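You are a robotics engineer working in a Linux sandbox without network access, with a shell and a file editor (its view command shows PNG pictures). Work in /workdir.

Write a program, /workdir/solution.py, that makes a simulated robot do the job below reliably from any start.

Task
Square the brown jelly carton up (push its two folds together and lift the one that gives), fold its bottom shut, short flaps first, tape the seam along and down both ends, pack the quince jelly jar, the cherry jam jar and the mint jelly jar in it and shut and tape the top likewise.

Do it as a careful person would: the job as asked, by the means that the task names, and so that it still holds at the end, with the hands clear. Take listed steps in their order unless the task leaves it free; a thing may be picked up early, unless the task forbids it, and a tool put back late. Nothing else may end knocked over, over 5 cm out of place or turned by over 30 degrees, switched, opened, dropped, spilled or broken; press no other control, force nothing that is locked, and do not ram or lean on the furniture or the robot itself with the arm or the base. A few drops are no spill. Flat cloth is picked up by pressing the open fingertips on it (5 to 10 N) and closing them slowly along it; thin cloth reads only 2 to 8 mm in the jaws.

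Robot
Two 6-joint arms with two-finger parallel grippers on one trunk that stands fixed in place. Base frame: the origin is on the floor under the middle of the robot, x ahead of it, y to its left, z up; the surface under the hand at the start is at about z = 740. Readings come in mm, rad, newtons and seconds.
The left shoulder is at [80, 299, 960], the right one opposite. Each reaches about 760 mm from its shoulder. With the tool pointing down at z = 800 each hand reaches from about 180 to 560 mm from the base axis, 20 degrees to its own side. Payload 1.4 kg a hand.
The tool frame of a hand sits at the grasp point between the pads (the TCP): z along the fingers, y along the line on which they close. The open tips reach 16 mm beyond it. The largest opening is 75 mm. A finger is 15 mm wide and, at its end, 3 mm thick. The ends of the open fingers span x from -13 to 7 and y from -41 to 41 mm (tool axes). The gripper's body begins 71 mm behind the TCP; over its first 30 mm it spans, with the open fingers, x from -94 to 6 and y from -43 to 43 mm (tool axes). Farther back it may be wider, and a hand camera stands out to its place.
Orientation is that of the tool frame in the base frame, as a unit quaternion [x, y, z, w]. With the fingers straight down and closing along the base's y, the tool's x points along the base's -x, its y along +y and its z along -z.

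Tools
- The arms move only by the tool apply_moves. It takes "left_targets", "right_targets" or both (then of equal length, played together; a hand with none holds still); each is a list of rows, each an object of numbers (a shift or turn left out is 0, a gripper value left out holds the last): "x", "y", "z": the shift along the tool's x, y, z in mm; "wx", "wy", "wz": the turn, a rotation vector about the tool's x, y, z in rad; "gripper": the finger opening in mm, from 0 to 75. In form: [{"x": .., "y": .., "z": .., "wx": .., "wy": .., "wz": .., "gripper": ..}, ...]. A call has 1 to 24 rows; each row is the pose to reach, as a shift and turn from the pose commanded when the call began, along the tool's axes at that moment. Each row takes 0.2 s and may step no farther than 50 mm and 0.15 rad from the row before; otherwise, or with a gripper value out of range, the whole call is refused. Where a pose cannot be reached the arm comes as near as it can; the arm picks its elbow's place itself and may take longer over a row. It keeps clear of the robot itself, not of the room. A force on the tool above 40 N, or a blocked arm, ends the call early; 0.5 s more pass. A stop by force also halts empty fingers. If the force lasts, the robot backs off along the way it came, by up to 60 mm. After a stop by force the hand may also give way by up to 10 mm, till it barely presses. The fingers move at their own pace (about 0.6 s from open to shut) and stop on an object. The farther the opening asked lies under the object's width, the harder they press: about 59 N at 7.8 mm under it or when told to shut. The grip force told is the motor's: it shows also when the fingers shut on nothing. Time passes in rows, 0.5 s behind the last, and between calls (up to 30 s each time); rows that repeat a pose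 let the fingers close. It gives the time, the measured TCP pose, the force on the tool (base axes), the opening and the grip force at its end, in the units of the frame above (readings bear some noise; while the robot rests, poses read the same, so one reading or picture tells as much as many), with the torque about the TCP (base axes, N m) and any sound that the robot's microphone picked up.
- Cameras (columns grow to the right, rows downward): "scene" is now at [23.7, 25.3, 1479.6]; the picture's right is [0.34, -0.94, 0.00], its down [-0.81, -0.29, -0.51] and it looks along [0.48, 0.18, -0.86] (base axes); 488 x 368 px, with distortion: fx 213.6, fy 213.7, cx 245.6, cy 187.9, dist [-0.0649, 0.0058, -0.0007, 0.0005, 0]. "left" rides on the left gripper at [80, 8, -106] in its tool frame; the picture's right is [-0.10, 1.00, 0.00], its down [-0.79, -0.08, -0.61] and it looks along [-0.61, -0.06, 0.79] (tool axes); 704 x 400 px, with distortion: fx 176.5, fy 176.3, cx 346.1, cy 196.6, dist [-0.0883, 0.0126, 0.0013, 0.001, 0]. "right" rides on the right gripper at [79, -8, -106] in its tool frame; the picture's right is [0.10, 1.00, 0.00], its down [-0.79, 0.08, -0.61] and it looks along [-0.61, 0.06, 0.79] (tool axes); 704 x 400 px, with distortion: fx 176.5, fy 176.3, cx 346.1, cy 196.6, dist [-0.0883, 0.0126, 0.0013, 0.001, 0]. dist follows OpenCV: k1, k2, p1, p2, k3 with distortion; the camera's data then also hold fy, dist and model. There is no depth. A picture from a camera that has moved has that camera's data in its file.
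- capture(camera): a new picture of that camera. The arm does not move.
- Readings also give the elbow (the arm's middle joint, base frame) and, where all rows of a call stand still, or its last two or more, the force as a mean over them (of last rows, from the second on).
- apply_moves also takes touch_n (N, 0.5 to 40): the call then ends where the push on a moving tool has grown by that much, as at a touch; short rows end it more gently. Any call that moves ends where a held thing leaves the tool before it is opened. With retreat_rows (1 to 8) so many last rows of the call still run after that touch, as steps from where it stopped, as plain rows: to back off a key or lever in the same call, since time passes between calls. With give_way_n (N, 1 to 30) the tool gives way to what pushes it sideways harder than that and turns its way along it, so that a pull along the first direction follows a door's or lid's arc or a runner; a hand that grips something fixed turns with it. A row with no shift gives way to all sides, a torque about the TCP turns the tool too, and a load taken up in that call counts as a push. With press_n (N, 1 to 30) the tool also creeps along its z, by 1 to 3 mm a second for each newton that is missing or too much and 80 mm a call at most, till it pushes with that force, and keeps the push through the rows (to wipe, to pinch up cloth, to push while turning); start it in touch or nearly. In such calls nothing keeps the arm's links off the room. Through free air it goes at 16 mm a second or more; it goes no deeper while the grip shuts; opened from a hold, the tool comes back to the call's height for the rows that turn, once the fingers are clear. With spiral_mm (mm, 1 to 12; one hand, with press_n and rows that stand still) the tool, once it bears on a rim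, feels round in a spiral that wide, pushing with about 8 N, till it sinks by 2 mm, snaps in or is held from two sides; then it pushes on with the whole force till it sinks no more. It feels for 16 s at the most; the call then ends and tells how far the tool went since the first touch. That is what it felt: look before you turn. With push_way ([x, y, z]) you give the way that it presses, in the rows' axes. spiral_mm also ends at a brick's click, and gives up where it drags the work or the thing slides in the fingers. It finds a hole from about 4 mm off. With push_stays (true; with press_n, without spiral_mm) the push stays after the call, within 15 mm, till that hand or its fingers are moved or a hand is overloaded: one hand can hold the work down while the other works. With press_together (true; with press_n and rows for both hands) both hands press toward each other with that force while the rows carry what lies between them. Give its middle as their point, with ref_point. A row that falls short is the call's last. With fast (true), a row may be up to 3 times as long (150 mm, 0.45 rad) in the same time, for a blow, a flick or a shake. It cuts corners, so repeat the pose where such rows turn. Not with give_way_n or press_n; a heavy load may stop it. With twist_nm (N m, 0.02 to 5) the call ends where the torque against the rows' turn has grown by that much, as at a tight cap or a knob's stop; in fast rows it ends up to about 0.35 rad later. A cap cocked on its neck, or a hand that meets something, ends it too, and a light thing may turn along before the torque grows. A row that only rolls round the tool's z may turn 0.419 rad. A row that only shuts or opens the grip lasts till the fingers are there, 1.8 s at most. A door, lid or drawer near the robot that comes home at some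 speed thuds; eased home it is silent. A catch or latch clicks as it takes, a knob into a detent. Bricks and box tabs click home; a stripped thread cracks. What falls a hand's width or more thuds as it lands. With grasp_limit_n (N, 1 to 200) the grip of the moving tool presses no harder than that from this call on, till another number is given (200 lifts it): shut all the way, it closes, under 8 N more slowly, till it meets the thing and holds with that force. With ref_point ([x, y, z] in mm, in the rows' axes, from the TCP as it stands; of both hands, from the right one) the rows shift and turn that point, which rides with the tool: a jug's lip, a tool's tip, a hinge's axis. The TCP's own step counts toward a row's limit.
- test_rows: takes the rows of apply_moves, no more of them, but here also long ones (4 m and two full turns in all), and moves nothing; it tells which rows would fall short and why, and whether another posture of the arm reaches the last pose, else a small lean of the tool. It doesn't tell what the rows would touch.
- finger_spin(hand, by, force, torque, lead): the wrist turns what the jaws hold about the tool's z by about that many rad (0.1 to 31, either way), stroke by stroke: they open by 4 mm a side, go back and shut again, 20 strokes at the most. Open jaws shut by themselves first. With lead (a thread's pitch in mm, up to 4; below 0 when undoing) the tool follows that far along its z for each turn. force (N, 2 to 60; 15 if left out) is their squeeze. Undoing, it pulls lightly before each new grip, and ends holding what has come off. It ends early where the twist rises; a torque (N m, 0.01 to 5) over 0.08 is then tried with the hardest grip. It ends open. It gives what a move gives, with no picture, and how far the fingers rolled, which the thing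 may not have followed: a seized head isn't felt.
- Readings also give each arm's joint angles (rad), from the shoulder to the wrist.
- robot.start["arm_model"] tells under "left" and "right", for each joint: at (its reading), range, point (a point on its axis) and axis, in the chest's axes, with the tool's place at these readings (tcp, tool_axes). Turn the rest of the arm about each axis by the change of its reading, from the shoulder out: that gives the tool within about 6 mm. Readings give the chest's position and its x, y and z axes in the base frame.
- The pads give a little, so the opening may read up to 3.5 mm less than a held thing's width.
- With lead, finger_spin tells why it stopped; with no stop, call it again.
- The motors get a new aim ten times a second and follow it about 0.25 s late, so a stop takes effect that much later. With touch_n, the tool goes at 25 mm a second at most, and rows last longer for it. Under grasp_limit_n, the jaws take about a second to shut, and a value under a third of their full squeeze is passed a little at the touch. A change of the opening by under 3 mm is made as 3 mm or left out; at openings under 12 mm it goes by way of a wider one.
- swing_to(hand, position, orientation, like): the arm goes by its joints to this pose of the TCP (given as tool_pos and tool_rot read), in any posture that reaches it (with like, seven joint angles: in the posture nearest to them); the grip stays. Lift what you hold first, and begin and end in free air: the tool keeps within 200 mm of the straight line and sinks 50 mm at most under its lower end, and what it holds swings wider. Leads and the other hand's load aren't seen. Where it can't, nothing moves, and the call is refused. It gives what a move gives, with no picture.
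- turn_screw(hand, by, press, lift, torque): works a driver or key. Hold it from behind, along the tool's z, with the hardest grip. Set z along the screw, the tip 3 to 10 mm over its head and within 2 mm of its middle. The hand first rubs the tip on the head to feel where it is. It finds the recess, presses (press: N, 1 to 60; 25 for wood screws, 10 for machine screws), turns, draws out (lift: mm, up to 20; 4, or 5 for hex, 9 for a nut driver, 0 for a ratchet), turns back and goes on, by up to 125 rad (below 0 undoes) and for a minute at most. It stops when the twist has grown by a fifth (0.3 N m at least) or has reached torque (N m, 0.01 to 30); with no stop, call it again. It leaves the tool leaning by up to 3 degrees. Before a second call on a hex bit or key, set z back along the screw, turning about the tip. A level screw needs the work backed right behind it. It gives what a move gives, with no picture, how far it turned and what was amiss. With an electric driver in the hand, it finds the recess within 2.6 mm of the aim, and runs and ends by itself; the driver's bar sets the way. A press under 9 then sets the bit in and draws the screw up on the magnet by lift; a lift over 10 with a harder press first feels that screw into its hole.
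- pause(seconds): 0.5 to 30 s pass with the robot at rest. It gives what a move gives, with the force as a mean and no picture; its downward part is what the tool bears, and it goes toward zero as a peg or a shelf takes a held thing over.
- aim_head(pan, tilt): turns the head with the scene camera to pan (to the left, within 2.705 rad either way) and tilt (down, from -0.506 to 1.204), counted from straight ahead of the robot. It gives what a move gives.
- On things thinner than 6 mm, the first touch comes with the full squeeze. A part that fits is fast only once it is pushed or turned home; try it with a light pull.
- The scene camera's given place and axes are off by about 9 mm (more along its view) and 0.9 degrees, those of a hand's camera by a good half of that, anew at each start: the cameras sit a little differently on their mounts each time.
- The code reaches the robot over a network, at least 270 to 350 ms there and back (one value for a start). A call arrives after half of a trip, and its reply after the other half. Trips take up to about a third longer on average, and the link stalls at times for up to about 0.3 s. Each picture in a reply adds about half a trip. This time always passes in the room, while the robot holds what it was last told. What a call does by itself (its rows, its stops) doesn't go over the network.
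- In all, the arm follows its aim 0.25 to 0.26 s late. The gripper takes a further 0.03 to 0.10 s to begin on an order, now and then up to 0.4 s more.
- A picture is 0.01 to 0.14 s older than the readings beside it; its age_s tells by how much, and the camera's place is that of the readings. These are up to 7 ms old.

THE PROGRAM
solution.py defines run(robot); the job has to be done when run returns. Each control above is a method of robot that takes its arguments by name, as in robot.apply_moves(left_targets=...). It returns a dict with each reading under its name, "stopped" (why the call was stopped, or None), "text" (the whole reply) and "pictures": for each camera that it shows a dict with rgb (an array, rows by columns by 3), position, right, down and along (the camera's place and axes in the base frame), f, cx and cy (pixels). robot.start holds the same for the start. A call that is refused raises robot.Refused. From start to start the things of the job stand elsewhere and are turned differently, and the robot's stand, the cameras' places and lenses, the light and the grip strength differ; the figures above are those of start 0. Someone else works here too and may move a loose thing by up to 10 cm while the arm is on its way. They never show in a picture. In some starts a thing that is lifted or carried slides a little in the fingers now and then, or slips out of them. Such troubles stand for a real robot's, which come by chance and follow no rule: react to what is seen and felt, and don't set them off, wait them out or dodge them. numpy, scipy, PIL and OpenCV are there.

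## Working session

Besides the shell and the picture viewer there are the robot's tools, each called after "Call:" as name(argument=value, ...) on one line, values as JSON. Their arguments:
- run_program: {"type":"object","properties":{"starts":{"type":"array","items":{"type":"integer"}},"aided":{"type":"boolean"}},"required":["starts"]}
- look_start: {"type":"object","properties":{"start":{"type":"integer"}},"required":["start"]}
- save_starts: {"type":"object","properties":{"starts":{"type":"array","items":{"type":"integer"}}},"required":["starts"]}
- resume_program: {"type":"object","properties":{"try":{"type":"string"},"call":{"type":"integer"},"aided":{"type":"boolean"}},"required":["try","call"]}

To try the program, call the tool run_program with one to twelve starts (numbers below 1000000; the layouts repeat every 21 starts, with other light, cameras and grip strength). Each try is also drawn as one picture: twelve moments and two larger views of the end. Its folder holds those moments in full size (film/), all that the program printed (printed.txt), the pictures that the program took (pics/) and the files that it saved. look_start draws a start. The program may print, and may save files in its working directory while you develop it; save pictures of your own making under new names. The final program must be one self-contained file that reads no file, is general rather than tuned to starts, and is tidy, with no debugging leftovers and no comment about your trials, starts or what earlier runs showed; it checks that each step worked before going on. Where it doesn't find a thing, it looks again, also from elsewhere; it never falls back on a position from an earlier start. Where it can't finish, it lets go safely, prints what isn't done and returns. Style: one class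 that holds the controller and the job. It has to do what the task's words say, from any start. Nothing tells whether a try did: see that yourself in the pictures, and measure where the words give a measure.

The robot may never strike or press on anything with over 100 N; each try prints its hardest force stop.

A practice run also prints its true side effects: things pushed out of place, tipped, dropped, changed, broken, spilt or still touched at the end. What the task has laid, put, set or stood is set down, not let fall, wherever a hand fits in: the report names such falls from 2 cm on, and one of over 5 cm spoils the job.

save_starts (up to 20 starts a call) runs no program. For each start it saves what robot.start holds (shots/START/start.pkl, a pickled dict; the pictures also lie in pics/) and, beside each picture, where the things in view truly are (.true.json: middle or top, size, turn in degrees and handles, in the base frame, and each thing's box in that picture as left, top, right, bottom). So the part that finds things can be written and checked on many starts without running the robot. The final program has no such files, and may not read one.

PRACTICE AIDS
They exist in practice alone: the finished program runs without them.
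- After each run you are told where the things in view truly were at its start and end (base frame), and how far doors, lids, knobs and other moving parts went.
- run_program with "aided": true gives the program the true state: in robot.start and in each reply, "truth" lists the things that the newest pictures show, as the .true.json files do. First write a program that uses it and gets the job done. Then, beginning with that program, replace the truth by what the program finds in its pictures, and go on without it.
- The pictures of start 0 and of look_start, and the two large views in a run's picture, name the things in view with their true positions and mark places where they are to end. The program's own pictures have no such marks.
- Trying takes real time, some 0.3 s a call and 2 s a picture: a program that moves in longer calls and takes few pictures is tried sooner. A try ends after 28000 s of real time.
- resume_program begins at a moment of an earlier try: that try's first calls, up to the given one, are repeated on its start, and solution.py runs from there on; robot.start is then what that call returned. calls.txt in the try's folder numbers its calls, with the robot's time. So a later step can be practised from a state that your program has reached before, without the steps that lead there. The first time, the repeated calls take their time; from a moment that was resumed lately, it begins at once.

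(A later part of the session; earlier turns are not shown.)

```bash
cd /workdir && cat src/d_job.py
```

```text
# ---------------------------------------------------------------- the job

PARK = {hand: Way(vec(280, 430 * SIDE[hand], 1000), leaning(EX, 0)) for hand in HANDS}
HEAD_POLE = vec(*[(0, 0, z, 50) for z in range(900, 1500, 60)])
LEVERS = vec(450, 400, 350, 250, 200, 150)      # mm / rad, to compare the lengths of moves
FRICTION = vec(0.4, 0.5, 0.5, 0.2, 0.07, 0.07)  # N m, of the joints
GRID = plan_view(vec(500, 0), 1000, 10, TABLE)[50:170]
REACH = np.min([norm((GRID - FOOT[hand])[..., :2]) for hand in HANDS], 0)
AWKWARD = np.maximum(np.abs(REACH - 325) - 45, 0)   # how far a place is from the ring that is best reached
FOOTPRINT = vec((420, 210, 0), (420, -240, 0), (255, 77, 0), (255, -77, 0))  # of the work, which has to be on the table
SEARCH = [vec(x, y, TABLE) for x, y in ((480, -560), (480, 560), (600, -200), (600, 200), (300, 0))]
TAPING_GRIP = gun_grip(-50, 20, True)
# Each jar's place along and across the carton and the fingers' lean. One end stays free for its flap to dip into.
SLOTS = {'quince': (76, -23, 10), 'cherry': (46, 24, 4), 'mint': (-4, -18, 0)}
TRIES = 5
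AJAR, SQUARE = 33, 78       # the walls' angle from which the jaws fit round a fold, and from which it counts as square
# The walls' angle, the push on the two folds, and the lifting fingertip's place up its wall and off it.
POP = [(6, 10), (6, 22), (8, 22), (10, 21), (15, 17), (22, 12), (32, 9), (45, 6, 148, 3), (55, 4, 145, 4), (70, 3, 140, 5),
       (80, 3, 139, 5), (90, 3, 138, 5)]
# Angle and push on the left and on the right short flap. They are bent well past level, as they spring back.
FOLD = [(a, push, a, push) for a, push in ((0, 0), (10, 2), (20, 4), (35, 5), (50, 5), (70, 5), (90, 5))]
CREASE = {'stilted': [(a, 3.5, a, 3.5) for a in (110, 125, 140, 150)],
          'upright': [(98, 6, 100, 5)] + [(98, 12, a, 5) for a in (105, 120, 135, 148)]}
LEG = 47    # how far the tape goes down the ends
# The roller's place along the seam and above the carton, the gun's tilt, and its push along the seam and down.
TO_WALL = [(-150, -LEG, -8, 0, 0), (-140, -LEG, -8, 0, 0), (-132, -LEG, -8, 0, 0)]
FIRST_END = [(-125, -LEG, -8, 1, 0), (-125, -LEG, -8, 5, 0), (-125, -8, -8, 5, 0), (-125, -6, -8, 0, 0),
             (-128, 18, -6, 0, 0), (-102, 18, 0, 0, 0), (-102, 13, 0, 0, 1), (-102, 13, 0, 0, 5), (-48, 13, 5, 0, 5)]
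SEAM = [(-20, 13, 12, 0, 5), (10, 13, 22, 0, 5), (50, 13, 35, 0, 5), (85, 13, 46, 0, 5), (106, 13, 52, 0, 5),
        (107, 13, 52, 0, 0), (110, 17, 54, 0, 0)]
OVER_EDGE = [(133, 15, 54, 0, 0), (133, -14, 54, 0, 0), (125, -14, 54, -1, 0)]
LAST_END = [(125, -14, 54, -5, 0), (125, -LEG, 54, -5, 0), (125, -LEG, 46, -5, 0), (125, -LEG, 40, -5, 0)]


def failure(action, *arguments, **options):
    """Does something, and gives the error if it goes wrong."""
    try:
        action(*arguments, **options)
    except Exception as error:
        return error
    return None


class CartonPacker:
    """Controls the arms and does the job. A step that goes wrong raises RuntimeError and is begun again."""

    def __init__(self, robot):
        self.robot, self.reading = robot, robot.start
        self.random = np.random.default_rng(0)
        self.estimate, self.covariance = np.zeros(len(SPREAD)), np.diag(SPREAD ** 2)
        views = {name: make_view(picture) for name, picture in robot.start['pictures'].items()}
        self.casts = {name: colour_cast(view) for name, view in views.items()}
        self.mounts = {'scene': (NONE, np.eye(3))}
        for hand in HANDS:
            p, R = chain(hand, self.joints(hand))[:2]
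            self.mounts[hand] = (views[hand].eye - p) @ R, R.T @ views[hand].axes
        self.held = dict.fromkeys(HANDS)
        self.command, self.goal, self.bias, self.in_step = {}, {}, {}, {}
        self.rest()
        self.stance, self.guesses, self.pictures = 'lying', [], {}
        self.floor = JAR_TOP + 15
        self.table = np.zeros(GRID.shape[:2])
        self.site = self.free = self.hidden = self.gun = self.gun_home = self.gun_stand = self.gun_room = None
        self.jars, self.packed, self.tries, self.snapped = {}, {}, 0, False

    # ------------------------------------------------------------ moving

    def joints(self, hand):
        return np.delete(self.reading[hand + '_joint angles'], 2).astype(float)

    def opening(self, hand):
        return self.reading[hand + '_grip_width']

    def errors(self, hand):
        return self.estimate[PARTS[hand]]

    def loads(self, hand):
        return self.held[hand].loads if self.held[hand] else []

    def balls(self, hand, q, opening):
        held = self.held[hand].balls if self.held[hand] else ()
        return arm_balls(true_chain(hand, self.errors(hand), q, self.loads(hand)), opening, held)

    def solve(self, hand, p, R, forces=()):
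        return true_solve(hand, self.errors(hand), p, R, [*self.loads(hand), *forces])

    def rest(self, hands=HANDS):
        """Takes the measured poses for the commanded ones, as the robot does when it stops."""
        for hand in hands:
            self.command[hand], self.bias[hand], self.in_step[hand] = self.joints(hand), np.zeros(6), False
            self.goal[hand] = Way(*true_chain(hand, self.errors(hand), self.joints(hand), self.loads(hand))[:2])

    def aim(self, hand, q, forces=()):
        """The command under which the soft joints come to these angles."""
        lag = torques(hand, q, [*self.loads(hand), *forces]) / STIFFNESS
        return np.clip(q - lag + self.bias[hand], LOWER + 0.01, UPPER - 0.01)

    def play(self, tracks, **options):
        """Runs through each hand's list of joint commands and openings."""
        rows, last = {hand: [] for hand in tracks}, dict(self.command)
        for points in zip(*tracks.values()):
            count = max(row_count(hand, last[hand], q) for hand, (q, _) in zip(tracks, points))
            for hand, (q, grip) in zip(tracks, points):
                rows[hand] += [(angles, grip) for angles in np.linspace(last[hand], q, count + 1)[1:]]
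                last[hand] = q
        for first in range(0, max(map(len, rows.values())), 20):
            targets = {}
            for hand in rows:
                p0, R0 = chain(hand, self.command[hand])[:2]
                targets[hand + '_targets'] = listed = []
                for self.command[hand], grip in rows[hand][first:first + 20]:
                    p, R = chain(hand, self.command[hand])[:2]
                    row = dict(zip(('x', 'y', 'z', 'wx', 'wy', 'wz'), np.r_[(p - p0) @ R0, rotvec(R0.T @ R)].tolist()))
                    listed.append(row if grip is None else dict(row, gripper=float(grip)))
            self.reading, self.pictures = self.robot.apply_moves(**targets, **options), {}
            self.snapped |= 'snap' in self.reading['text']
            if self.reading['stopped'] or 'out of reach' in self.reading['text']:
                self.rest(HANDS if self.reading['stopped'] else rows)
                raise RuntimeError(self.reading['stopped'] or 'a pose was out of reach')

    def move(self, *stages, step=36, swing=0.12, **options):
        """Moves in straight lines through stages, each of which gives a way for the same hands."""
        tracks, last = {hand: [] for hand in stages[0]}, self.goal
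        for stage in stages:
            count = max(max(norm(way.p - last[hand].p) / step, angle_between(way.R, last[hand].R) / swing,
                            (norm(way.force) - norm(last[hand].force)) / 2.5, 1) for hand, way in stage.items())
            for share, hand in product(np.linspace(0, 1, int(np.ceil(count)) + 1)[1:], stage):
                p, R, forces = between(last[hand], stage[hand], share)
                q, margin = self.solve(hand, p, R, forces)
                if margin < -0.1:
                    raise RuntimeError('a pose is out of reach')
                tracks[hand].append((self.aim(hand, q, forces), stage[hand].grip))
            last = stage
        self.goal.update(last)
        self.play(tracks, **options)

    def follow(self, hand, *ways, **options):
        self.move(*[{hand: way} for way in ways], **options)

    def wait(self, seconds):
        self.reading = self.robot.pause(seconds=seconds)

    def settle(self, hand):
        """Takes out most of the lag that friction has left."""
        self.bias[hand] += 0.7 * (self.solve(hand, *self.goal[hand][:2])[0] - self.joints(hand))
        self.follow(hand, self.goal[hand])

    def felt(self, hand, point=TIP):
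        """Where a point of the hand is, given the force on it that the joints' lag shows."""
        q, loads = self.joints(hand), self.loads(hand)
        torque = STIFFNESS * (q - self.command[hand]) - torques(hand, q, loads)
        slopes = np.array([torques(hand, q, [(point, axis)]) / FRICTION for axis in np.eye(3)])
        force = np.linalg.lstsq(slopes.T, torque / FRICTION, rcond=None)[0]
        p, R = true_chain(hand, self.errors(hand), q, [*loads, (point, force)])[:2]
        return p + R @ point

    # ------------------------------------------------------------ finding a free path

    def things(self, *skip):
        """Balls that cover the loose things on the table."""
        balls = {name: jar_balls(at, 44) for name, at in self.jars.items()} | ({'gun': gun_balls(*self.gun)} if self.gun else {})
        return np.concatenate([HEAD_POLE] + [balls[name] for name in balls if not {name, 'all'} & set(skip)])

    def clearance(self, hand, q, opening, skip=None):
        """The least distance from the arm at these joint angles to anything else."""
        centres, radii = self.balls(hand, q, opening)
        other = np.column_stack(self.balls(OTHER[hand], self.joints(OTHER[hand]), self.opening(OTHER[hand])))
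        x, y, z = np.moveaxis(centres, -1, 0)
        gaps = [z - self.floor, ball_distance(self.things(skip), centres), ball_distance(other, centres) - 10]
        if skip not in ('carton', 'all'):
            gaps.append(panel_distance(self.panels(), centres))
        # There may be walls beside the table.
        over = [self.on_map(self.table, at) for at in (centres, centres + np.maximum(400 - x, 0)[..., None] * EX)]
        gaps.append(np.max([560 - np.abs(y), *over], 0))
        gaps = np.min(gaps, 0) - radii
        base = np.hypot(np.maximum(x - 170, 0), np.maximum(z - 900, 0)) - radii
        own = norm(centres[..., :-8, None, :] - centres[..., None, -3:, :]) - radii[:-8, None] - radii[-3:]
        return np.min([gaps.min(-1), base[..., :-4].min(-1), own.min((-1, -2))], 0)

    def room(self, hand, options, skip=None):
        """For each list of ways, how far it keeps from things and, at 100 mm a rad, from the joints' limits."""
        q, margin = self.solve(hand, *(np.array([[way[k] for way in ways] for ways in options]) for k in (0, 1)))
        room = 100 * margin.min(1)
        if (room > 0).any():
            clearance = self.clearance(hand, q[room > 0], options[0][0].grip, skip).min(1)
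            room[room > 0] = np.minimum(room[room > 0], 2 * clearance + 10)
        return room

    def route(self, hand, start, end, opening):
        """Joint angles to pass through from start to end: the shortest free path among nodes scattered near both."""
        ends = np.array([start, end])
        p, R = chain(hand, ends)[:2]
        near = np.minimum(self.clearance(hand, ends, opening), 15) - 3
        nodes = [ends, [solve(hand, *PARK[hand][:2])[0]]]
        for up, back, out in product((0, 60, 130), (0, 70), (0, 120)):
            nodes.append(solve(hand, p + up * UP - back * R[..., 2] + out * SIDE[hand] * EY, R)[0])
        nodes = np.concatenate(nodes)
        swung = np.c_[nodes[np.arange(len(nodes)) % 2 ^ 1, 0], nodes[:, 1:]]
        nodes = np.r_[nodes, swung, np.tile(nodes, (4, 1)) + self.random.normal(0, 0.25, (4 * len(nodes), 6))]

        def free(q):
            away = norm(((q[:, None] - ends) * LEVERS))
            return self.clearance(hand, q, opening) > np.minimum((near + 0.1 * away).min(1), 15)

        usable = free(nodes) & (nodes > LOWER + 0.05).all(1) & (nodes < UPPER - 0.05).all(1) & (nodes[:, 2] > 0.45)
        nodes = np.r_[ends, nodes[2:][usable[2:]]]
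        lengths, checked = norm((nodes[:, None] - nodes) * LEVERS) + 60, set()
        for _ in range(1500):
            before, path = dijkstra(lengths, indices=0, return_predecessors=True)[1], [1]
            while path[0] > 0:
                path.insert(0, before[path[0]])
            if path[0] < 0:
                break
            for a, b in set(zip(path, path[1:])) - checked:
                if not free(np.linspace(nodes[a], nodes[b], int(lengths[a, b] / 20))).all():
                    lengths[a, b] = lengths[b, a] = np.inf
                    break
                checked.add((a, b))
            else:
                return nodes[path[1:]]
        raise RuntimeError('there is no free path')

    def travel(self, hand, way):
        """Goes through free air to a way."""
        start = self.solve(hand, *self.goal[hand][:2])[0]
        end, margin = self.solve(hand, way.p, way.R)
        if margin < -0.1:
            raise RuntimeError('a pose is out of reach')
        nodes = self.route(hand, start, end, max(self.opening(hand), way.grip or 0))
        self.goal[hand], self.bias[hand] = way, np.zeros(6)
        self.play({hand: [(self.aim(hand, q), way.grip) for q in nodes]})

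    def park(self, *hands):
        """Takes the hands out of the way, and there renews a commanded pose that a stop has left uncertain."""
        for hand in hands or HANDS:
            if norm(self.goal[hand].p - PARK[hand].p) > 1:
                self.travel(hand, PARK[hand])
            if not self.in_step[hand]:
                p, R = chain(hand, self.command[hand])[:2]
                self.reading = self.robot.swing_to(hand=hand, position=p.tolist(),
                                                   orientation=Rotation.from_matrix(R).as_quat().tolist())
                self.in_step[hand] = True

    # ------------------------------------------------------------ holding things

    def pick(self, hand, way, squeeze, width, balls, weight, balance):
        """Goes to a grip, closes on a thing of the given width and lifts it."""
        self.follow(hand, run_up(way)[1], step=15)
        self.settle(hand)
        self.follow(hand, way, step=11)
        if norm(self.felt(hand, NONE) - way.p) > 18:
            raise RuntimeError('something blocks the fingers')
        self.follow(hand, *[way._replace(grip=0)] * 2, grasp_limit_n=squeeze)
        if abs(self.opening(hand) - width) > 5:
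            raise RuntimeError('the grip missed')
        self.held[hand] = SimpleNamespace(origin=way, balls=np.c_[(balls[:, :3] - way.p) @ way.R, balls[:, 3]],
                                          loads=[((balance - way.p) @ way.R, -weight * UP)])
        self.follow(hand, backed(way._replace(grip=None), 35), step=15)

    def release(self, hand, way):
        """Lets the held thing down the last bit of the way and opens."""
        self.follow(hand, backed(way._replace(grip=None), 14), step=15)
        self.held[hand].loads = []
        self.follow(hand, way._replace(grip=None), step=6)
        self.follow(hand, way, way, grasp_limit_n=200)
        self.held[hand] = None

    def put(self, hand, way):
        self.travel(hand, backed(way._replace(grip=None), 35))
        self.release(hand, way)
        self.follow(hand, run_up(way)[0])

    def withdraw(self):
        """Puts back what is held, and takes the hands off whatever they touch."""
        self.wait(1)
        for hand in HANDS:
            if self.opening(hand) < 10:
                self.held[hand] = None
        self.move(raised(self.goal, 0))
        for hand in sorted(HANDS, key=lambda hand: self.held[hand] is not None):
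            if self.held[hand]:
                self.put(hand, self.held[hand].origin)
            elif self.clearance(hand, self.joints(hand), self.opening(hand)) < 25:
                way = self.goal[hand]._replace(grip=min(75, self.opening(hand) + 15))
                away = [way for way in (backed(way, 10, 50), backed(way, 80, 50)) if self.solve(hand, *way[:2])[1] > -0.1]
                failure(self.follow, hand, way, *away, step=20, grasp_limit_n=200)
            if self.held[OTHER[hand]]:
                self.park(hand)
        self.park()

    # ------------------------------------------------------------ looking

    def look(self, name):
        """A camera's view; a new picture is taken if the robot has moved since the last."""
        if name not in self.pictures:
            if name != 'scene':
                self.wait(0.5)
            self.pictures[name] = view = make_view(self.robot.capture(camera=name)['pictures'][name], self.casts[name])
            view.name, view.told = name, (view.eye, view.axes)
            view.arms = {hand: (self.joints(hand), self.opening(hand)) for hand in HANDS}
            if name != 'scene':
                view.q, view.loads = self.joints(name), self.loads(name)
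        return self.placed(self.pictures[name])

    def placed(self, view):
        """The view with its camera, and the parts of the robot that may be in its way, as now calibrated."""
        view.mount = self.mounts[view.name]
        place_camera(view, self.estimate)
        balls = np.concatenate([np.column_stack(self.balls(hand, *view.arms[hand]))[:8 if hand == view.name else None]
                                for hand in HANDS])
        view.balls = balls[:, :3], balls[:, 3]
        return view

    def viewpoints(self, hand, target, count, direction=None, within=42):
        """Well spread ways from which the hand's camera sees the target, in an order that keeps the moves short."""
        q = self.random.uniform((-0.9, -0.3, 0.7, -1.35, 0.3, -1.85), (1.3, 1.1, 2.4, 1.35, 2.8, 1.85), (80000, 6))
        p, R = true_chain(hand, self.errors(hand), q)[:2]
        eye = p + R @ self.mounts[hand][0]
        rays = unit(target - eye)
        good = (dot(rays, R[..., 2]) > cos(22 if direction is None else 40)) & (eye[:, 2] > 920) & (norm(target - eye) < 480)
        if direction is not None:
            good &= (np.abs(dot(rays, R[..., 0]) + 0.12) < 0.15) & (rays @ direction > cos(within))
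        good &= (p[:, 2] > 880) & (SIDE[hand] * p[:, 1] > -120) & (norm(p[:, :2]) < 640)
        good[good] = self.clearance(hand, q[good], 75) > 25
        q, p, R, chosen, last = q[good], p[good], R[good], [0] if good.any() else [], self.joints(hand)
        while 0 < len(chosen) < count:
            chosen.append(norm(q[:, None] - q[chosen]).min(1).argmax())
        while chosen:
            k = chosen.pop(norm((q[chosen] - last) * LEVERS).argmin())
            last = q[k]
            yield Way(p[k], R[k], 75)

    def views(self, targets=()):
        """Views from the parked robot, and after them, for as long as more are asked for, from above the targets."""
        self.park()
        for name in ('scene', *HANDS):
            yield self.look(name)
        for target in targets:
            hand = 'left' if target[1] > 0 else 'right'
            self.park(OTHER[hand])
            for way in self.viewpoints(hand, level(target, TABLE), 2, -UP):
                self.travel(hand, way)
                yield self.look(hand)
                yield self.look('scene')

    @property
    def carton(self):
        return self.estimate[CARTON]

    def panels(self):
        return carton_panels(self.stance, self.carton)

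    def carton_frame(self):
        """The carton's middle, and the level directions along and across it."""
        return carton_middle(self.stance, self.carton), heading(self.carton[2]), heading(self.carton[2] + 90)

    def expect(self, stance, state):
        """Believes the carton to be in a new state. The old one stays a guess until it has been seen."""
        self.guesses.append((self.stance, self.carton))
        self.stance, self.estimate[CARTON] = stance, state

    def fit(self, view, stance, state):
        estimate, spread = self.estimate.copy(), np.zeros(len(SPREAD))
        estimate[CARTON], spread[CARTON] = state, np.r_[15, 15, 5, 5, np.full(8, 3)]
        if stance == 'lying' and state[WALL_ANGLE] < 5:
            estimate[CARTON[WALL_ANGLE]], spread[CARTON[WALL_ANGLE:]] = FLAT, 0
        estimate, _, share = refine(self.placed(view), stance, estimate, np.diag(spread ** 2))
        return share, stance, estimate[CARTON]

    def measure(self, view):
        """The best fit of the carton to a view, looked for farther off if it isn't where it is thought to be."""
        fits = [self.fit(view, self.stance, self.carton)]
        if fits[0][0] < 0.75:
            blob, turns = carton_blob(self.placed(view)), np.arange(-90, 90, 10)[:, None] * (np.arange(12) == 2)
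            for stance, state in [(self.stance, self.carton), *self.guesses]:
                laid = max((overlay(view, blob, stance, state + by) for by in turns), key=lambda found: found[0])[1]
                fits += [self.fit(view, stance, guess) for guess in (state, laid)]
        return max(fits, key=lambda fit: fit[0])

    def locate(self):
        """Measures the carton with the scene camera; failing that, with the hands parked and from elsewhere."""
        share, stance, state = self.measure(self.look('scene'))
        views = self.views([self.carton, *SEARCH])
        while share < 0.6:
            view = next(views, None)
            if view is None:
                raise RuntimeError('the carton is not to be seen')
            share, stance, state = self.measure(view)
        self.stance, self.estimate[CARTON], self.guesses = stance, state, []

    def confirm(self):
        """Makes sure that the carton has stayed put while the hands came."""
        share, _, state = self.measure(self.look('scene'))
        if share > 0.65 and (norm(state[:2] - self.carton[:2]) > 8 or abs(state[2] - self.carton[2]) > 4):
            self.estimate[CARTON] = state
            raise RuntimeError('the carton has moved')

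    def find_flat_carton(self):
        self.park()
        self.reading, self.pictures = self.robot.aim_head(pan=0, tilt=1.0), {}
        self.estimate[CARTON] = np.r_[450, 0, -90, FLAT, np.zeros(8)]
        self.locate()

    def orient(self):
        """Tells by its slots which way round the flat carton lies."""
        self.locate()
        view, turned = self.look('scene'), self.carton + 180 * (np.arange(12) == 2)
        if slot_depth(view, turned) > slot_depth(view, self.carton):
            self.estimate[CARTON] = turned
            self.locate()

    def calibrate(self):
        """Finds the errors of arms and cameras from many views of the flat carton."""
        for hand in HANDS:
            self.orient()
            views = [self.look('scene')]
            for way in self.viewpoints(hand, carton_middle('lying', self.carton), 7):
                self.travel(hand, way)
                views.append(self.look(hand))
            self.park(hand)
            self.confirm()
            self.mounts[hand] = camera_mount(views[1:])
            before, covariance, fitting = self.estimate, self.covariance.copy(), 0
            covariance[CARTON] = covariance[:, CARTON] = 0
            covariance[CARTON[:3], CARTON[:3]] = vec(20, 20, 6) ** 2
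            for view in views:
                *update, share = refine(self.placed(view), 'lying', self.estimate, covariance)
                if share > 0.55:
                    (self.estimate, covariance), fitting = update, fitting + 1
            if fitting < 6:
                self.estimate = before
                raise RuntimeError('the views of the carton disagree')
            self.covariance = covariance
            self.follow(hand, PARK[hand])

    def on_map(self, image, points):
        cells = np.clip(np.round((points - GRID[0, 0])[..., :2] / 10).astype(int), 0, np.array(GRID.shape[:2]) - 1)
        return image[cells[..., 0], cells[..., 1]]

    def survey(self):
        """Maps the table, finds the things on it, and chooses the place for the work."""
        self.find_gun()
        scene, *others = self.views()
        self.hidden = ~in_sight(scene, GRID + 72 * UP)
        bare = np.any([bare_table(view, GRID) for view in (scene, *others)], 0)
        surely = np.where(in_sight(scene, GRID), bare_table(scene, GRID), bare).astype(np.uint8)
        covered = (panel_distance(self.panels(), GRID) < 30) | (ball_distance(self.things(), GRID + 25 * UP) < 40)
        labels = cv2.connectedComponents(cv2.morphologyEx(surely, cv2.MORPH_OPEN, np.ones((5, 5), np.uint8)) | covered)[1]
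        cells = np.argwhere(surely & (labels == self.on_map(labels, level(self.carton, TABLE))))
        if len(cells) < 1000:
            raise RuntimeError('the table is not to be seen')
        hull = cv2.fillConvexPoly(np.zeros_like(surely), cv2.convexHull(cells[:, ::-1]), 1)
        self.table = 10 * cv2.distanceTransform(hull, cv2.DIST_L2, 5)
        self.find_jars()
        covered |= ball_distance(self.things(), GRID + 25 * UP) < 60
        self.free = 10 * cv2.distanceTransform(hull & (bare | covered), cv2.DIST_L2, 5)
        shifts = plan_view(NONE, 80, 10, 0).reshape(-1, 3)
        overhang = np.maximum(30 - self.on_map(self.table, shifts[:, None] + FOOTPRINT), 0).sum(1)
        self.site = shifts[np.argmin(3 * overhang + norm(shifts))]
        self.floor, self.gun_home = TABLE, self.gun

    def find_jars(self):
        """Finds the jars that aren't packed; tells them apart at first by colour, later by where they last were."""
        names, views, finds, groups = [name for name in SLOTS if name not in self.packed], [], [], []
        fallen = None

        def known(group):
            return any(norm(group[0].at - at) < 25 for at in self.jars.values())

        def sure(group):
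            return known(group) or from_two_sides(group[0].at, [jar.eye for jar in group])

        def missing():
            return [name for name, at in self.jars.items() if all(norm(jar.at - at) > 25 for jar in finds)]

        def targets():
            for spot in [self.jars[name] for name in missing()] + SEARCH:
                yield from [fallen.at] if fallen else [group[0].at for group in groups if not sure(group)][:1]
                yield spot

        if not names:
            return
        for view in self.views(targets()):
            views.append(view)
            finds += [jar for jar in find_jars(view, vec(480, 0), 700) if jar.slant < 2.3
                      and max(self.on_map(self.table, jar.at + vec([0], [35]) * EX)) > 15
                      and panel_distance(self.panels(), jar.at - 30 * UP) > 24 and self.place_in_carton(jar.at) is None]
            groups, left = [], sorted(finds, key=lambda jar: jar.slant)
            while left:
                groups.append([jar for jar in left if norm(jar.at - left[0].at) < 35])
                left = [jar for jar in left if norm(jar.at - left[0].at) >= 35]
            groups.sort(key=lambda group: (known(group), sure(group), max(jar.score for jar in group)), reverse=True)
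            fallen = missing() and len(views) >= 3 and self.find_fallen_jar(views, missing())
            if fallen and len(views) >= 6 and from_two_sides(fallen.at, fallen.eyes):
                self.right_jar(min(missing(), key=lambda name: norm(self.jars[name] - fallen.at)), fallen)
                return self.find_jars()
            if not fallen and sum(map(sure if len(views) >= 3 else known, groups)) >= len(names):
                break
        else:
            raise RuntimeError('a jar is not to be seen')
        groups = groups[:len(names)]
        places = np.array([group[0].at for group in groups])
        if self.jars:
            costs = norm(np.array([self.jars[name] for name in names])[:, None] - places)
        else:
            green, orange = np.array([np.median([(jar.green, jar.orange) for jar in group], 0) for group in groups]).T
            costs = np.array([-orange, 0 * orange, -1e4 * green])
        self.jars = dict(zip(names, places[linear_sum_assignment(costs)[1]]))
        self.park()

    def find_fallen_jar(self, views, missing):
        places = GRID[(self.table > 0) & (REACH < 720)] + 27 * UP
        places[:, 2] += 9 * (panel_distance(self.panels(), places) < 26) * (self.carton[WALL_ANGLE] < 5)
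        return find_lying_jar(views, self.panels(), places[ball_distance(self.things(*missing), places) > 10])

    def find_gun(self):
        for view in self.views([self.gun[0], *SEARCH] if self.gun else SEARCH):
            guns = find_gun(view, vec(550, -250), 600)
            if guns:
                gun = max(guns, key=lambda gun: gun.score)
                self.gun = gun.at, gun.axes
                return self.park()
        raise RuntimeError('the tape gun is not to be seen')

    def take_stock(self):
        """Finds everything again, and clears away jars that stand in the way."""
        self.park()
        self.locate()
        self.find_jars()
        self.find_gun()
        self.clear_jars()
```

```bash
cd /workdir && (time timeout 560 python3 t/dry2.py 1 077_start11 077_start2) 2>&1 | tail -60
```

```text
  #330 pick left [240. -80. 785.] z [0.0, -0.0, -1.0] | 
  #336 release left [240. -80. 785.] width 52
  #343 pick left [240. -80. 785.] z [0.0, -0.0, -1.0] | 
  #349 release left [240. -80. 785.] width 52
TROUBLE #354 the jars stay in the way ['slide:1536', 'take_stock:1359', 'clear_jars:1466']
  #357 pick left [240. -80. 785.] z [0.0, -0.0, -1.0] | 
  #363 release left [240. -80. 785.] width 52
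  #370 pick left [240. -80. 785.] z [0.0, -0.0, -1.0] | 
  #376 release left [240. -80. 785.] width 52
  #383 pick left [240. -80. 785.] z [0.0, -0.0, -1.0] | 
  #389 release left [240. -80. 785.] width 52
  #396 pick left [240. -80. 785.] z [0.0, -0.0, -1.0] | 
  #402 release left [240. -80. 785.] width 52
  #409 pick left [240. -80. 785.] z [0.0, -0.0, -1.0] | 
  #415 release left [240. -80. 785.] width 52
  #422 pick left [240. -80. 785.] z [0.0, -0.0, -1.0] | 
  #428 release left [240. -80. 785.] width 52
  #435 pick left [240. -80. 785.] z [0.0, -0.0, -1.0] | 
  #441 release left [240. -80. 785.] width 52
  #448 pick left [240. -80. 785.] z [0.0, -0.0, -1.0] | 
  #454 release left [240. -80. 785.] width 52
  #461 pick left [240. -80. 785.] z [0.0, -0.0, -1.0] | 
  #467 release left [240. -80. 785.] width 52
TROUBLE #472 the jars stay in the way ['slide:1536', 'take_stock:1359', 'clear_jars:1466']
  #475 pick left [240. -80. 785.] z [0.0, -0.0, -1.0] | 
  #481 release left [240. -80. 785.] width 52
  #488 pick left [240. -80. 785.] z [0.0, -0.0, -1.0] | 
  #494 release left [240. -80. 785.] width 52
  #501 pick left [240. -80. 785.] z [0.0, -0.0, -1.0] | 
  #507 release left [240. -80. 785.] width 52
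  #514 pick left [240. -80. 785.] z [0.0, -0.0, -1.0] | 
  #520 release left [240. -80. 785.] width 52
  #527 pick left [240. -80. 785.] z [0.0, -0.0, -1.0] | 
  #533 release left [240. -80. 785.] width 52
  #540 pick left [240. -80. 785.] z [0.0, -0.0, -1.0] | 
  #546 release left [240. -80. 785.] width 52
  #553 pick left [240. -80. 785.] z [0.0, -0.0, -1.0] | 
  #559 release left [240. -80. 785.] width 52
  #566 pick left [240. -80. 785.] z [0.0, -0.0, -1.0] | 
  #572 release left [240. -80. 785.] width 52
  #579 pick left [240. -80. 785.] z [0.0, -0.0, -1.0] | 
  #585 release left [240. -80. 785.] width 52
TROUBLE #590 the jars stay in the way ['slide:1536', 'take_stock:1359', 'clear_jars:1466'] time 1070
#### 077_start2 site [ 0. 20.  0.]
stand None
Not done: find a place for the tape gun (there is no place for the tape gun); make room; lay the tape gun ready; calibrate there; square the carton up; turn it bottom up; fold the bottom's short flaps; shut and tape the bottom; turn the carton upright; pack the quince jar; pack the cherry jar; pack the mint jar; fold the top's short flaps; shut and tape the top; put the tape gun back (no hand reaches there)
TROUBLE #2 there is no place for the tape gun ['choose_gun_stand:1871']
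TROUBLE #3 there is no place for the tape gun ['choose_gun_stand:1871']
TROUBLE #4 there is no place for the tape gun ['choose_gun_stand:1871']
TROUBLE #5 there is no place for the tape gun ['choose_gun_stand:1871']
TROUBLE #6 there is no place for the tape gun ['choose_gun_stand:1871']
TROUBLE #7 no hand reaches there ['return_gun:1904', 'carry_gun:1894', 'best:1572']
TROUBLE #8 no hand reaches there ['return_gun:1904', 'carry_gun:1894', 'best:1572']
TROUBLE #9 no hand reaches there ['return_gun:1904', 'carry_gun:1894', 'best:1572']
TROUBLE #10 no hand reaches there ['return_gun:1904', 'carry_gun:1894', 'best:1572']
TROUBLE #11 no hand reaches there ['return_gun:1904', 'carry_gun:1894', 'best:1572'] time 16

real	3m1.480s
user	2m48.563s
sys	0m10.784s
```

```bash
cd /workdir && cat src/c_ways.py && head -40 tmp/dry_077_start11.txt | cut -c1-220; cat t/dry.py
```

```text
# ---------------------------------------------------------------- ways of the hands

def fingertip(tip, R, grip=0, force=NONE):
    return Way(tip - 16 * R[:, 2], R, grip, force)


def leaning(toward, slope):
    """Tool axes that lean toward a level direction, with the camera behind and the jaws side by side."""
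    return frame(lean(toward, slope), cross(UP, toward))


def edgewise(toward, slope, camera):
    """Tool axes that lean toward a level direction, with the camera beside and one jaw over the other."""
    return frame(lean(toward, slope), cross(lean(toward, slope), camera))


def backed(way, up, back=0):
    """The way raised and drawn back along the fingers, without its force."""
    return way._replace(p=way.p + up * UP - back * way.R[:, 2], force=NONE)


def run_up(way):
    """The ways through which the hand comes to a grip."""
    return [backed(way, 35, 65), backed(way, 0, 52)]


def raised(ways, up, back=0):
    return {hand: backed(way, up, back) for hand, way in ways.items()}


def dragging(start, end):
    """The end of a stroke that presses down, with the pull that friction calls for."""
    return end._replace(force=end.force - 0.35 * end.force[2] * unit(end.p - start.p))


def between(start, end, share):
    """The pose and the forces on the hand part of the way from one way to another."""
    R = start.R @ rodrigues(share * rotvec(start.R.T @ end.R))
    forces = [(start.point, (share - 1) * start.force), (end.point, -share * end.force)]
    return start.p + share * (end.p - start.p), R, forces


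def row_count(hand, start, end):
    """How many rows a straight move of the joints needs."""
    p, R = chain(hand, np.linspace(start, end, 13))[:2]
    return max(1, int(np.ceil(12 * max(norm(np.diff(p, axis=0)).max() / 45, angle_between(R[1:], R[:-1]).max() / 0.135))))


def clamp(middle, inward, reach, roll, tilt, grip, force=0):
    """Both hands pointing at each other across the carton, rolled about that line and tilted off it."""
    down, ways = turn(inward, -roll) @ -UP, {}
    for hand in HANDS:
        push = SIDE[hand] * inward
        z = push * cos(tilt) + down * sin(tilt)
        ways[hand] = fingertip(middle - reach * push, frame(z, cross(z, down)), grip, force * push)
    return ways


def hinged(hinge, inward, angle, radius, out=0):
    """A fingertip's place on the outside of a flap, the direction up the flap, and that out of it."""
    along, outward = UP * cos(angle) + inward * sin(angle), UP * sin(angle) - inward * cos(angle)
    return hinge + radius * along + (3.5 + out) * outward, along, outward


def gun_grip(place, slope, camera_ahead):
    """A hold on the handle, in the gun's own axes."""
    return Way(vec(place, HANDLE[1], -5), frame(lean(EX, slope), -EY if camera_ahead else EY), 60)


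def on_gun(at, axes, grip):
    return grip._replace(p=at + axes @ grip.p, R=axes @ grip.R)


def gun_carries(start, end):
    """Plans for carrying the gun from one pose to another, one for each hold on its handle."""
    plans = []
    for place, slope, camera_ahead, skew in product((-50, -75, -100, -125), (-30, -15, 0, 15, 30, 38, 45), (0, 1), (0, -28, 28)):
        grip = gun_grip(place, slope, camera_ahead)
        ways = [on_gun(*start, grip._replace(R=turn(UP, skew) @ grip.R)), on_gun(*end, grip)]
        plans.append(('right', abs(slope) / 5 - place / 10 + 2 * abs(skew), [*ways, *run_up(ways[0]), *run_up(ways[1])]))
    return plans


def rolling_axes(along, tilt):
    """Axes of the gun when it stands on its roller, tilted toward the way that it goes."""
    x, y = lean(-along, tilt), UP * sin(tilt) - along * cos(tilt)
    return np.column_stack([x, y, cross(x, y)])


def jar_balls(at, radius=34):
    return vec(*[(*at[:2], TABLE + height, radius) for height in (20, 52)])


def gun_balls(at, axes):
    return np.c_[at + GUN_BALLS[:, :3] @ axes.T, GUN_BALLS[:, 3]]


def ball_distance(balls, points):
    return (norm(points[..., None, :] - balls[:, :3]) - balls[:, 3]).min(-1)
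  #4 pick right [397.6 -92.9 785. ] z [0.0, 0.0, -1.0] | 
    width 52
  #10 release right [ 460. -520.  785.] width 52
  #16 pick left [508.8   0.4 789. ] z [0.28, -0.19, -0.94] | 
    width 52
  #22 release left [240. -80. 789.] width 52
  #29 pick left [240. -80. 785.] z [0.0, -0.0, -1.0] | 
    width 52
  #35 release left [240. -80. 785.] width 52
  #42 pick left [240. -80. 785.] z [0.0, -0.0, -1.0] | 
    width 52
  #48 release left [240. -80. 785.] width 52
  #55 pick left [240. -80. 785.] z [0.0, -0.0, -1.0] | 
    width 52
  #61 release left [240. -80. 785.] width 52
  #68 pick left [240. -80. 785.] z [0.0, -0.0, -1.0] | 
    width 52
  #74 release left [240. -80. 785.] width 52
  #81 pick left [240. -80. 785.] z [0.0, -0.0, -1.0] | 
    width 52
  #87 release left [240. -80. 785.] width 52
  #94 pick left [240. -80. 785.] z [0.0, -0.0, -1.0] | 
    width 52
  #100 release left [240. -80. 785.] width 52
  #107 pick left [240. -80. 785.] z [0.0, -0.0, -1.0] | 
    width 52
  #113 release left [240. -80. 785.] width 52
TROUBLE #118 the jars stay in the way ['slide:1536', 'take_stock:1359', 'clear_jars:1466']
  #121 pick left [240. -80. 785.] z [0.0, -0.0, -1.0] | 
    width 52
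  #127 release left [240. -80. 785.] width 52
  #134 pick left [240. -80. 785.] z [0.0, -0.0, -1.0] | 
    width 52
  #140 release left [240. -80. 785.] width 52
  #147 pick left [240. -80. 785.] z [0.0, -0.0, -1.0] | 
    width 52
  #153 release left [240. -80. 785.] width 52
  #160 pick left [240. -80. 785.] z [0.0, -0.0, -1.0] | 
    width 52
  #166 release left [240. -80. 785.] width 52
import os,sys,pickle,json
os.chdir('/workdir/tmp')
ALL=''.join(open('/workdir/src/%s.py'%f).read() for f in 'a_geometry b_vision c_ways d_job e_steps'.split()); open('all.py','w').write(ALL); exec(compile(ALL,'/workdir/tmp/all.py','exec'))
exec(compile(open('/workdir/dev/hook.py').read(),'hook','exec')); VERBOSE=(); LOGF=sys.stdout
class Fake:
    Refused=ValueError
    def __init__(s,k):
        s.start=pickle.load(open('/workdir/shots/%d/start.pkl'%min(k,19),'rb')); s.r={k:v for k,v in s.start.items() if k!='pictures'}; s.r['text']=''; s.r['stopped']=None; s.n=0; s.truth=[]
    def apply_moves(s,**kw):
        s.n+=1; s.r=dict(s.r); J=s.job
        for h in HANDS:
            rows=kw.get(h+'_targets')
            if not rows: continue
            a=np.array([[0]*6]+[[r[k] for k in('x','y','z','wx','wy','wz')] for r in rows]); R=rodrigues(a[:,3:])
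            assert norm(np.diff(a[:,:3],axis=0)).max()<50 and angle_between(R[1:],R[:-1]).max()<.15
            q=J.command[h].copy()
            for _ in range(3): q=J.command[h]+torques(h,q,J.loads(h)+[(J.goal[h].point,-J.goal[h].force)])/STIFFNESS
            s.r[h+'_joint angles']=np.insert(q,2,0)
            for r in rows:
                if 'gripper' in r: s.r[h+'_grip_width']=max(r['gripper'],{35:52,200:22}.get(kw.get('grasp_limit_n'),0) if J.picking else 0)
        s.r['clock']+=0.2*len(a)+0.7; return s.r
    def pause(s,seconds): return s.r
    def swing_to(s,**k): return s.r
    def aim_head(s,**k): return s.r
LOW=np.full(GRID.shape[:2]+(30,),2000.)
class Dry(Dev):
    picking=False; record=True
    def look(s,name): return SimpleNamespace(name=name)
    def fit(s,v,stance,state): return 1,stance,state
    def gun_shift(s): return NONE
    def locate(s): s.guesses=[]
    def count_as_packed(s,name,views):
        if name in s.jars: return False
        s.packed[name]=0; return True
    def confirm(s): pass
    def orient(s): pass
    def find_jars(s): pass
    def find_gun(s): pass
    def read_flaps(s,flaps,a,b): return np.full(len(flaps),90)
    def pick(s,hand,way,*a):
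        s.picking=True; Dev.pick(s,hand,way,*a); s.picking=False
    def note(s,hand,q):
        c,r=s.balls(hand,q,s.opening(hand))
        if s.index in RECORD:
            for p,rr in zip(c,r):
                if p[2]-rr<840:
                    dd=np.maximum(norm((GRID-p)[...,:2])-27,0); LOW[...,s.index]=np.minimum(LOW[...,s.index],np.where(dd<rr,p[2]-np.sqrt(np.maximum(rr*rr-dd*dd,0)),2000))
        if s.index in RECORD:
            g=(ball_distance(s.things(),c)-r).min()
            if g<s.near[0]: s.near=(g,hand,chain(hand,q)[0])
    def aim(s,hand,q,forces=()):
        s.note(hand,q); return Dev.aim(s,hand,q,forces)
    def attempt(s,step,*a):
        s.near=(99,); s.index+=1; name=CartonPacker.steps(s)[s.index][0]; t=s.reading['clock']; c=time.process_time()
        if step.__name__ in('find_flat_carton','calibrate','survey'): s.park(); return
        r=CartonPacker.attempt(s,s.logged(step),*a)
        if s.index==3: print('stand',s.gun_stand and (s.gun_stand[0],bearing(s.gun_stand[1][:,0]).round()))
        if s.near[0]<5 or not QUIET: print('== %d %s %.0fs cpu %.1f'%(s.index,name,s.reading['clock']-t,time.process_time()-c),s.near if s.near[0]<15 else '')
        return r
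RECORD=(7,8,9,11,15); QUIET=False
def dry(k,flat,jars,gun,site=(0,0),table=None,free=None,first=0,last=99):
    F=Fake(k); J=F.job=Dry(F)
    J.estimate[CARTON]=np.r_[flat,2,np.zeros(8)]; J.jars={n:level(p,JAR_TOP) for n,p in jars.items()}; J.gun=J.gun_home=(level(gun,GUN_HEIGHT),lying_axes(gun[2]))
    J.site=vec(*site,0); J.hidden=np.zeros(GRID.shape[:2],bool); J.floor=TABLE
    x,y,_=np.moveaxis(GRID,-1,0); J.table=np.clip(np.min([x-180,950-x,700-abs(y-min(0,gun[1]+400))],0),0,None) if table is None else table; J.free=J.table if free is None else free
    globals()['find_jars']=lambda v,m,h:[SimpleNamespace(at=a,score=1) for a in J.jars.values()]
    globals()['find_gun']=lambda v,m,h:[SimpleNamespace(at=J.gun[0],axes=J.gun[1])]
    globals()['taped']=lambda *a:1
    J.work(first,last); return J
if __name__=='__main__':
    J=dry(6,(460,-47,-104),dict(quince=(517,249),cherry=(635,-6),mint=(336,-267)),(539,-406,10))
    print(J.reading['clock']); pickle.dump(LOW,open('low.pkl','wb'))
```

```bash
cd /workdir && cat src/a_geometry.py
```

```text
"""Square up a flat carton, shut and tape its bottom, pack three jars in it, shut and tape its top.

Lengths are in mm, forces in N; joint angles are in rad and all other angles in degrees. The arms are soft, so
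forces are made by commanding beyond the contact. Arms and cameras are calibrated on the carton's outline.
"""
from collections import namedtuple
from itertools import product
from types import SimpleNamespace

import cv2
import numpy as np
from scipy.ndimage import map_coordinates
from scipy.optimize import least_squares, linear_sum_assignment
from scipy.sparse.csgraph import dijkstra
from scipy.spatial.transform import Rotation

EX, EY, UP = np.eye(3)
NONE = np.zeros(3)
TABLE = 740.0
HANDS = ('left', 'right')
SIDE = {'left': 1, 'right': -1}
OTHER = {'left': 'right', 'right': 'left'}


# ---------------------------------------------------------------- geometry

def vec(*parts):
    return np.array(parts, float)


def dot(a, b):
    return (a * b).sum(-1)


def norm(v):
    return np.sqrt(dot(v, v))


def unit(v):
    return v / np.maximum(norm(v), 1e-9)[..., None]


def cross(a, b):
    return a[..., [1, 2, 0]] * b[..., [2, 0, 1]] - a[..., [2, 0, 1]] * b[..., [1, 2, 0]]


def sin(deg):
    return np.sin(np.radians(deg))


def cos(deg):
    return np.cos(np.radians(deg))


def wrap(deg, period=360):
    return (deg + period / 2) % period - period / 2


def heading(deg):
    return np.stack([cos(deg), sin(deg), 0 * deg], -1)


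def bearing(v):
    return np.degrees(np.arctan2(v[..., 1], v[..., 0]))


def level(p, z):
    """The point at height z above or below p."""
    return vec(p[0], p[1], z)


def lean(toward, deg):
    """A downward direction that leans toward a level one."""
    return toward * sin(deg) - UP * cos(deg)


def rodrigues(rad):
    return Rotation.from_rotvec(rad).as_matrix()


def turn(axis, deg):
    return rodrigues(axis * np.radians(deg))


def rotvec(R):
    return Rotation.from_matrix(R).as_rotvec()


def frame(z, y):
    """Tool axes with the fingers along z, closing as nearly along y as can be."""
    y = unit(y - z * dot(y, z))
    return np.column_stack([cross(y, z), y, z])


def angle_between(R, S):
    return np.arccos(np.clip(((R * S).sum((-1, -2)) - 1) / 2, -1, 1))


def carried(R, local):
    return (R @ local[..., None])[..., 0]


# ---------------------------------------------------------------- arms

LOWER = vec(-2.583, -1.536, 0.035, -1.536, 0.035, -2.059)
UPPER = vec(3.019, 2.059, 3.054, 1.536, 3.107, 2.059)
UPPER_ARM, FOREARM, CRANK, WRIST = 264.0, np.hypot(245, 60), np.arctan2(60, 245), 74.0
STIFFNESS = vec(80, 80, 80, 10, 10, 10)                     # N m / rad, of the motors
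GIVE = np.radians([0.06, 0.05, 0.045, 0.2, 0.3, 0.15])      # rad / N m, unseen by the motors
PLAY = np.radians([0, 0, 0, 0.15, 0.15, 0.15])
LINK_MASS = (1.4, 1.0, 0.45, 0.4, 0.7)
FOOT = {hand: vec(60, 300 * SIDE[hand], 900) for hand in HANDS}
TIP, TIP_CORNER = vec(0, 0, 15), 2.3     # the fingertips, and how much lower their corner is when they lean

# A pose of the TCP, the opening, and the force that the hand is to exert at a point given in its own axes.
Way = namedtuple('Way', 'p R grip force point', defaults=(None, NONE, TIP))


def chain(hand, q):
    """TCP, tool axes, and a point on and the direction of each joint's axis."""
    s = SIDE[hand]
    out = heading(np.degrees(-s * q[..., 0]))
    across = cross(UP, out)

    def along(pitch):
        return np.sin(pitch)[..., None] * out + np.cos(pitch)[..., None] * UP

    shoulder = FOOT[hand] + 60.1 * UP + 20 * out
    elbow = shoulder + UPPER_ARM * along(q[..., 1])
    knuckle = elbow + FOREARM * along(q[..., 1] + q[..., 2] - CRANK)
    link = along(q[..., 1:4].sum(-1))
    wrist = knuckle + WRIST * link
    yaw, roll = s * (q[..., 4:5] - np.pi / 2), -s * q[..., 5:6]
    z = link * np.cos(yaw) + across * np.sin(yaw)
    x0 = cross(across, link)
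    x = x0 * np.cos(roll) + cross(z, x0) * np.sin(roll)
    points = np.stack([FOOT[hand] + 0 * out, shoulder, elbow, knuckle, wrist, wrist], -2)
    axes = np.stack([0 * out - s * UP, across, across, across, -s * x0, -s * z], -2)
    return wrist + 166.2 * z + 44.2 * x, np.stack([x, cross(z, x), z], -1), points, axes


def solve(hand, p, R):
    """Joint angles for a TCP pose, and their least margin to a limit (negative when out of reach)."""
    s, x, z = SIDE[hand], R[..., 0], R[..., 2]
    wrist = p - 166.2 * z - 44.2 * x - FOOT[hand] - 60.1 * UP
    out = heading(bearing(wrist))
    across = cross(UP, out)
    pitch = np.arctan2(dot(z, out), z[..., 2]) % (2 * np.pi)
    a, b = dot(wrist, out) - 20 - WRIST * np.sin(pitch), wrist[..., 2] - WRIST * np.cos(pitch)
    bend = np.arccos(np.clip((a * a + b * b - UPPER_ARM ** 2 - FOREARM ** 2) / (2 * UPPER_ARM * FOREARM), -1, 1))
    lift = np.arctan2(a, b) - np.arctan2(FOREARM * np.sin(bend), UPPER_ARM + FOREARM * np.cos(bend))
    x0 = np.cos(pitch)[..., None] * out - np.sin(pitch)[..., None] * UP
    q = np.stack([-s * np.radians(bearing(wrist)), lift, bend + CRANK, pitch - lift - bend - CRANK,
                  np.pi / 2 + s * np.arcsin(np.clip(dot(z, across), -1, 1)),
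                  -s * np.arctan2(dot(x, cross(z, x0)), dot(x, x0))], -1)
    stretch = (UPPER_ARM + FOREARM - np.hypot(a, b)) / 100
    return q, np.minimum(np.minimum(q - LOWER, UPPER - q).min(-1), stretch)


def torques(hand, q, loads, own_weight=False):
    """Joint torques of forces on the hand, given as (point in tool axes, force)."""
    p, R, points, axes = chain(hand, q)
    pulls = [(6, p + carried(R, point), force) for point, force in loads]
    if own_weight:
        middles = [(points[..., k, :] + points[..., k + 1, :]) / 2 for k in range(1, 5)]
        middles.append(points[..., 5, :] + 70 * R[..., 2])
        pulls += [(k + 2, at, -9.81 * mass * UP) for k, (at, mass) in enumerate(zip(middles, LINK_MASS))]
    return sum((np.arange(6) < n) * dot(axes, cross(at[..., None, :] - points, force[..., None, :]))
               for n, at, force in pulls) / 1000


def sag(hand, q, loads):
    torque = torques(hand, q, loads, own_weight=True)
    return GIVE * torque + PLAY * np.tanh(torque / 0.05)


def true_chain(hand, errors, q, loads=()):
    """Like chain, for the real arm: errors holds its joint offsets and its foot's shift and turn."""
    p, R, points, axes = chain(hand, q + errors[:6] + sag(hand, q, loads))
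    tilt, foot = rodrigues(errors[9:12]), FOOT[hand]
    shift = foot + errors[6:9]
    return (p - foot) @ tilt.T + shift, tilt @ R, (points - foot) @ tilt.T + shift, axes @ tilt.T


def true_solve(hand, errors, p, R, loads=()):
    """The joint readings at which the real arm has this pose, and their margin."""
    tilt, foot = rodrigues(errors[9:12]), FOOT[hand]
    q, margin = solve(hand, (p - foot - errors[6:9]) @ tilt + foot, tilt.T @ R)
    read = q - errors[:6] - sag(hand, q, loads)
    return read, np.minimum(np.minimum(read - LOWER, UPPER - read).min(-1), margin + 0.05 * (margin > 0))


def arm_balls(links, opening, held=()):
    """Centres and radii of balls that cover the hand, what it holds and the arm."""
    p, R, points, _ = links
    gap = opening / 2
    local = [(-3, s * gap, 7, 10) for s in (1, -1)] + [(-13, s * gap, -16, 20) for s in (1, -1)]
    local += [(-28, s * gap * 0.6, -44, 34) for s in (1, -1)] + [(-12, s * (gap * 0.8 + 6), -62, 22) for s in (1, -1)]
    local += [(-44, 0, -88, 60), (-44, 0, -130, 45), (40, 0, -104, 16), (80, 0, -106, 24), *held]
    local = np.array(local, float)
    joints = [(4, 4, 0, 50), (3, 3, 0, 55), (2, 3, 0.66, 50), (2, 3, 0.33, 55), (2, 2, 0, 65), (1, 2, 0.66, 50),
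              (1, 2, 0.33, 50), (1, 1, 0, 60)]
    limbs = np.stack([(1 - k) * points[..., a, :] + k * points[..., b, :] for a, b, k, _ in joints], -2)
    centres = np.concatenate([p[..., None, :] + carried(R[..., None, :, :], local[:, :3]), limbs], -2)
    return centres, np.r_[local[:, 3], [joint[3] for joint in joints]]


# ---------------------------------------------------------------- the carton

HALF_LENGTH, HALF_WIDTH = 111.5, 76.5       # to the walls' middles
LONG_HINGE, SHORT_HINGE, FLAP = 50.5, 46.75, 76.0
# Its own axes (along the long walls, toward the upper flaps, across) in each stance, and its middle's height.
STANCES = {'lying': (np.eye(3), None), 'stilted': (turn(EX, 90), TABLE + 126.3),
           'upright': (turn(EX, 90), TABLE + 52.2), 'on end': (turn(EY, 90), TABLE + 113)}
# Its state: x, y, heading, angle between the walls, four lower and four upper flaps (long, short, long, short).
WALL_ANGLE, LOWER_FLAPS, UPPER_FLAPS = 3, slice(4, 8), slice(8, 12)
FLAT, TOP_LAYER = 2, [2, 3, 6, 7, 10, 11]   # the walls' angle, and the panels that show, while it lies flat


def carton_middle(stance, state):
    return level(state, STANCES[stance][1] or TABLE + 3.8 + 75 * sin(state[WALL_ANGLE]))


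def carton_panels(stance, state):
    """Four walls, four lower and four upper flaps, each as a corner and two edges of its middle surface."""
    slant = vec(cos(state[WALL_ANGLE]), 0, sin(state[WALL_ANGLE]))
    edges = np.array([220 * EX, 150 * slant, -220 * EX, -150 * slant])
    corners = np.cumsum(edges, 0) - edges - 110 * EX - 75 * slant
    run, hinge = unit(edges), np.tile([LONG_HINGE, SHORT_HINGE], 2)[:, None] * EY
    inward = cross(run, EY)
    panels = [np.stack([corners - 1.5 * inward - hinge, edges, 2 * hinge], 1)]
    for s, angle in ((-1, state[LOWER_FLAPS, None]), (1, state[UPPER_FLAPS, None])):
        way, outer = s * EY * cos(angle) + inward * sin(angle), s * EY * sin(angle) - inward * cos(angle)
        root = corners + s * hinge + 3 * run + 1.5 * (outer - s * EY * sin(angle))
        panels.append(np.stack([root, edges - 6 * run, FLAP * way], 1))
    panels = np.concatenate(panels) @ (turn(UP, state[2]) @ STANCES[stance][0]).T
    panels[:, 0] += carton_middle(stance, state)
    return panels


def sheared(state, angle):
    """A lying carton's state if its walls are turned to this angle and the lowest stays put."""
    shift = 75 * (cos(angle) - cos(state[WALL_ANGLE])) * heading(state[2])
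    return np.r_[state[:3] + shift, angle, state[4:]]


def panel_corners(panels):
    return panels[:, None, 0] + vec([0, 0], [1, 0], [1, 1], [0, 1]) @ panels[:, 1:]


def hits(panels, eye, rays):
    """How far along each ray, in its own lengths, each panel lies."""
    corner, a, b = panels.transpose(1, 0, 2)
    normal = cross(a, b)
    with np.errstate(all='ignore'):
        t = dot(corner - eye, normal) / (rays @ normal.T)
        u, v = ((dot(eye - corner, e) + t * (rays @ e.T)) / dot(e, e) for e in (a, b))
    return np.where((t > 0) & (u >= 0) & (u <= 1) & (v >= 0) & (v <= 1), t, np.inf)


def panel_distance(panels, points):
    offset = points[..., None, :] - panels[:, 0]
    for edge in (panels[:, 1], panels[:, 2]):
        offset = offset - np.clip(dot(offset, edge) / dot(edge, edge), 0, 1)[..., None] * edge
    return norm(offset).min(-1)


# Points round every panel: its number, the place on it, and the outward direction, both in its two edges.
RIM = np.array([(k, *place, *outward) for k in range(12) for side in (0, 1)
                for count, flip in ((15 if k % 2 else 22, 1), (9, -1)) for t in (np.arange(count) + 0.5) / count
                for place, outward in [((t, side)[::flip], (0, 2 * side - 1)[::flip])]])


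# ---------------------------------------------------------------- jars and tape gun

JAR_TOP, LID_RADIUS, JAR_WEIGHT = TABLE + 72, 25.5, 2.5
# The gun's own axes: x from the handle to the head, y toward the roll, z along the roll's axle.
GUN_HEIGHT, GUN_WEIGHT = TABLE + 29, 4.7
HANDLE, HUB, ROLLER, GUN_BALANCE = vec(-90, -17.5, 0), vec(35, 9, 24), vec(141.5, -50.5, 0), vec(14, 3, 0)
GUN_BALLS = vec(*[(35 + 26 * cos(a), 9 + 26 * sin(a), 0, 30) for a in range(0, 360, 60)], (100, -25, 0, 30),
                (135, -45, 0, 28), (-25, 8, 0, 28), *[(x, -17.5, 0, 20) for x in (-50, -80, -110, -138)])


def lying_axes(yaw, side=1):
    """Axes of the gun as it lies on either side."""
    return turn(UP, yaw) * [1, side, side]
```

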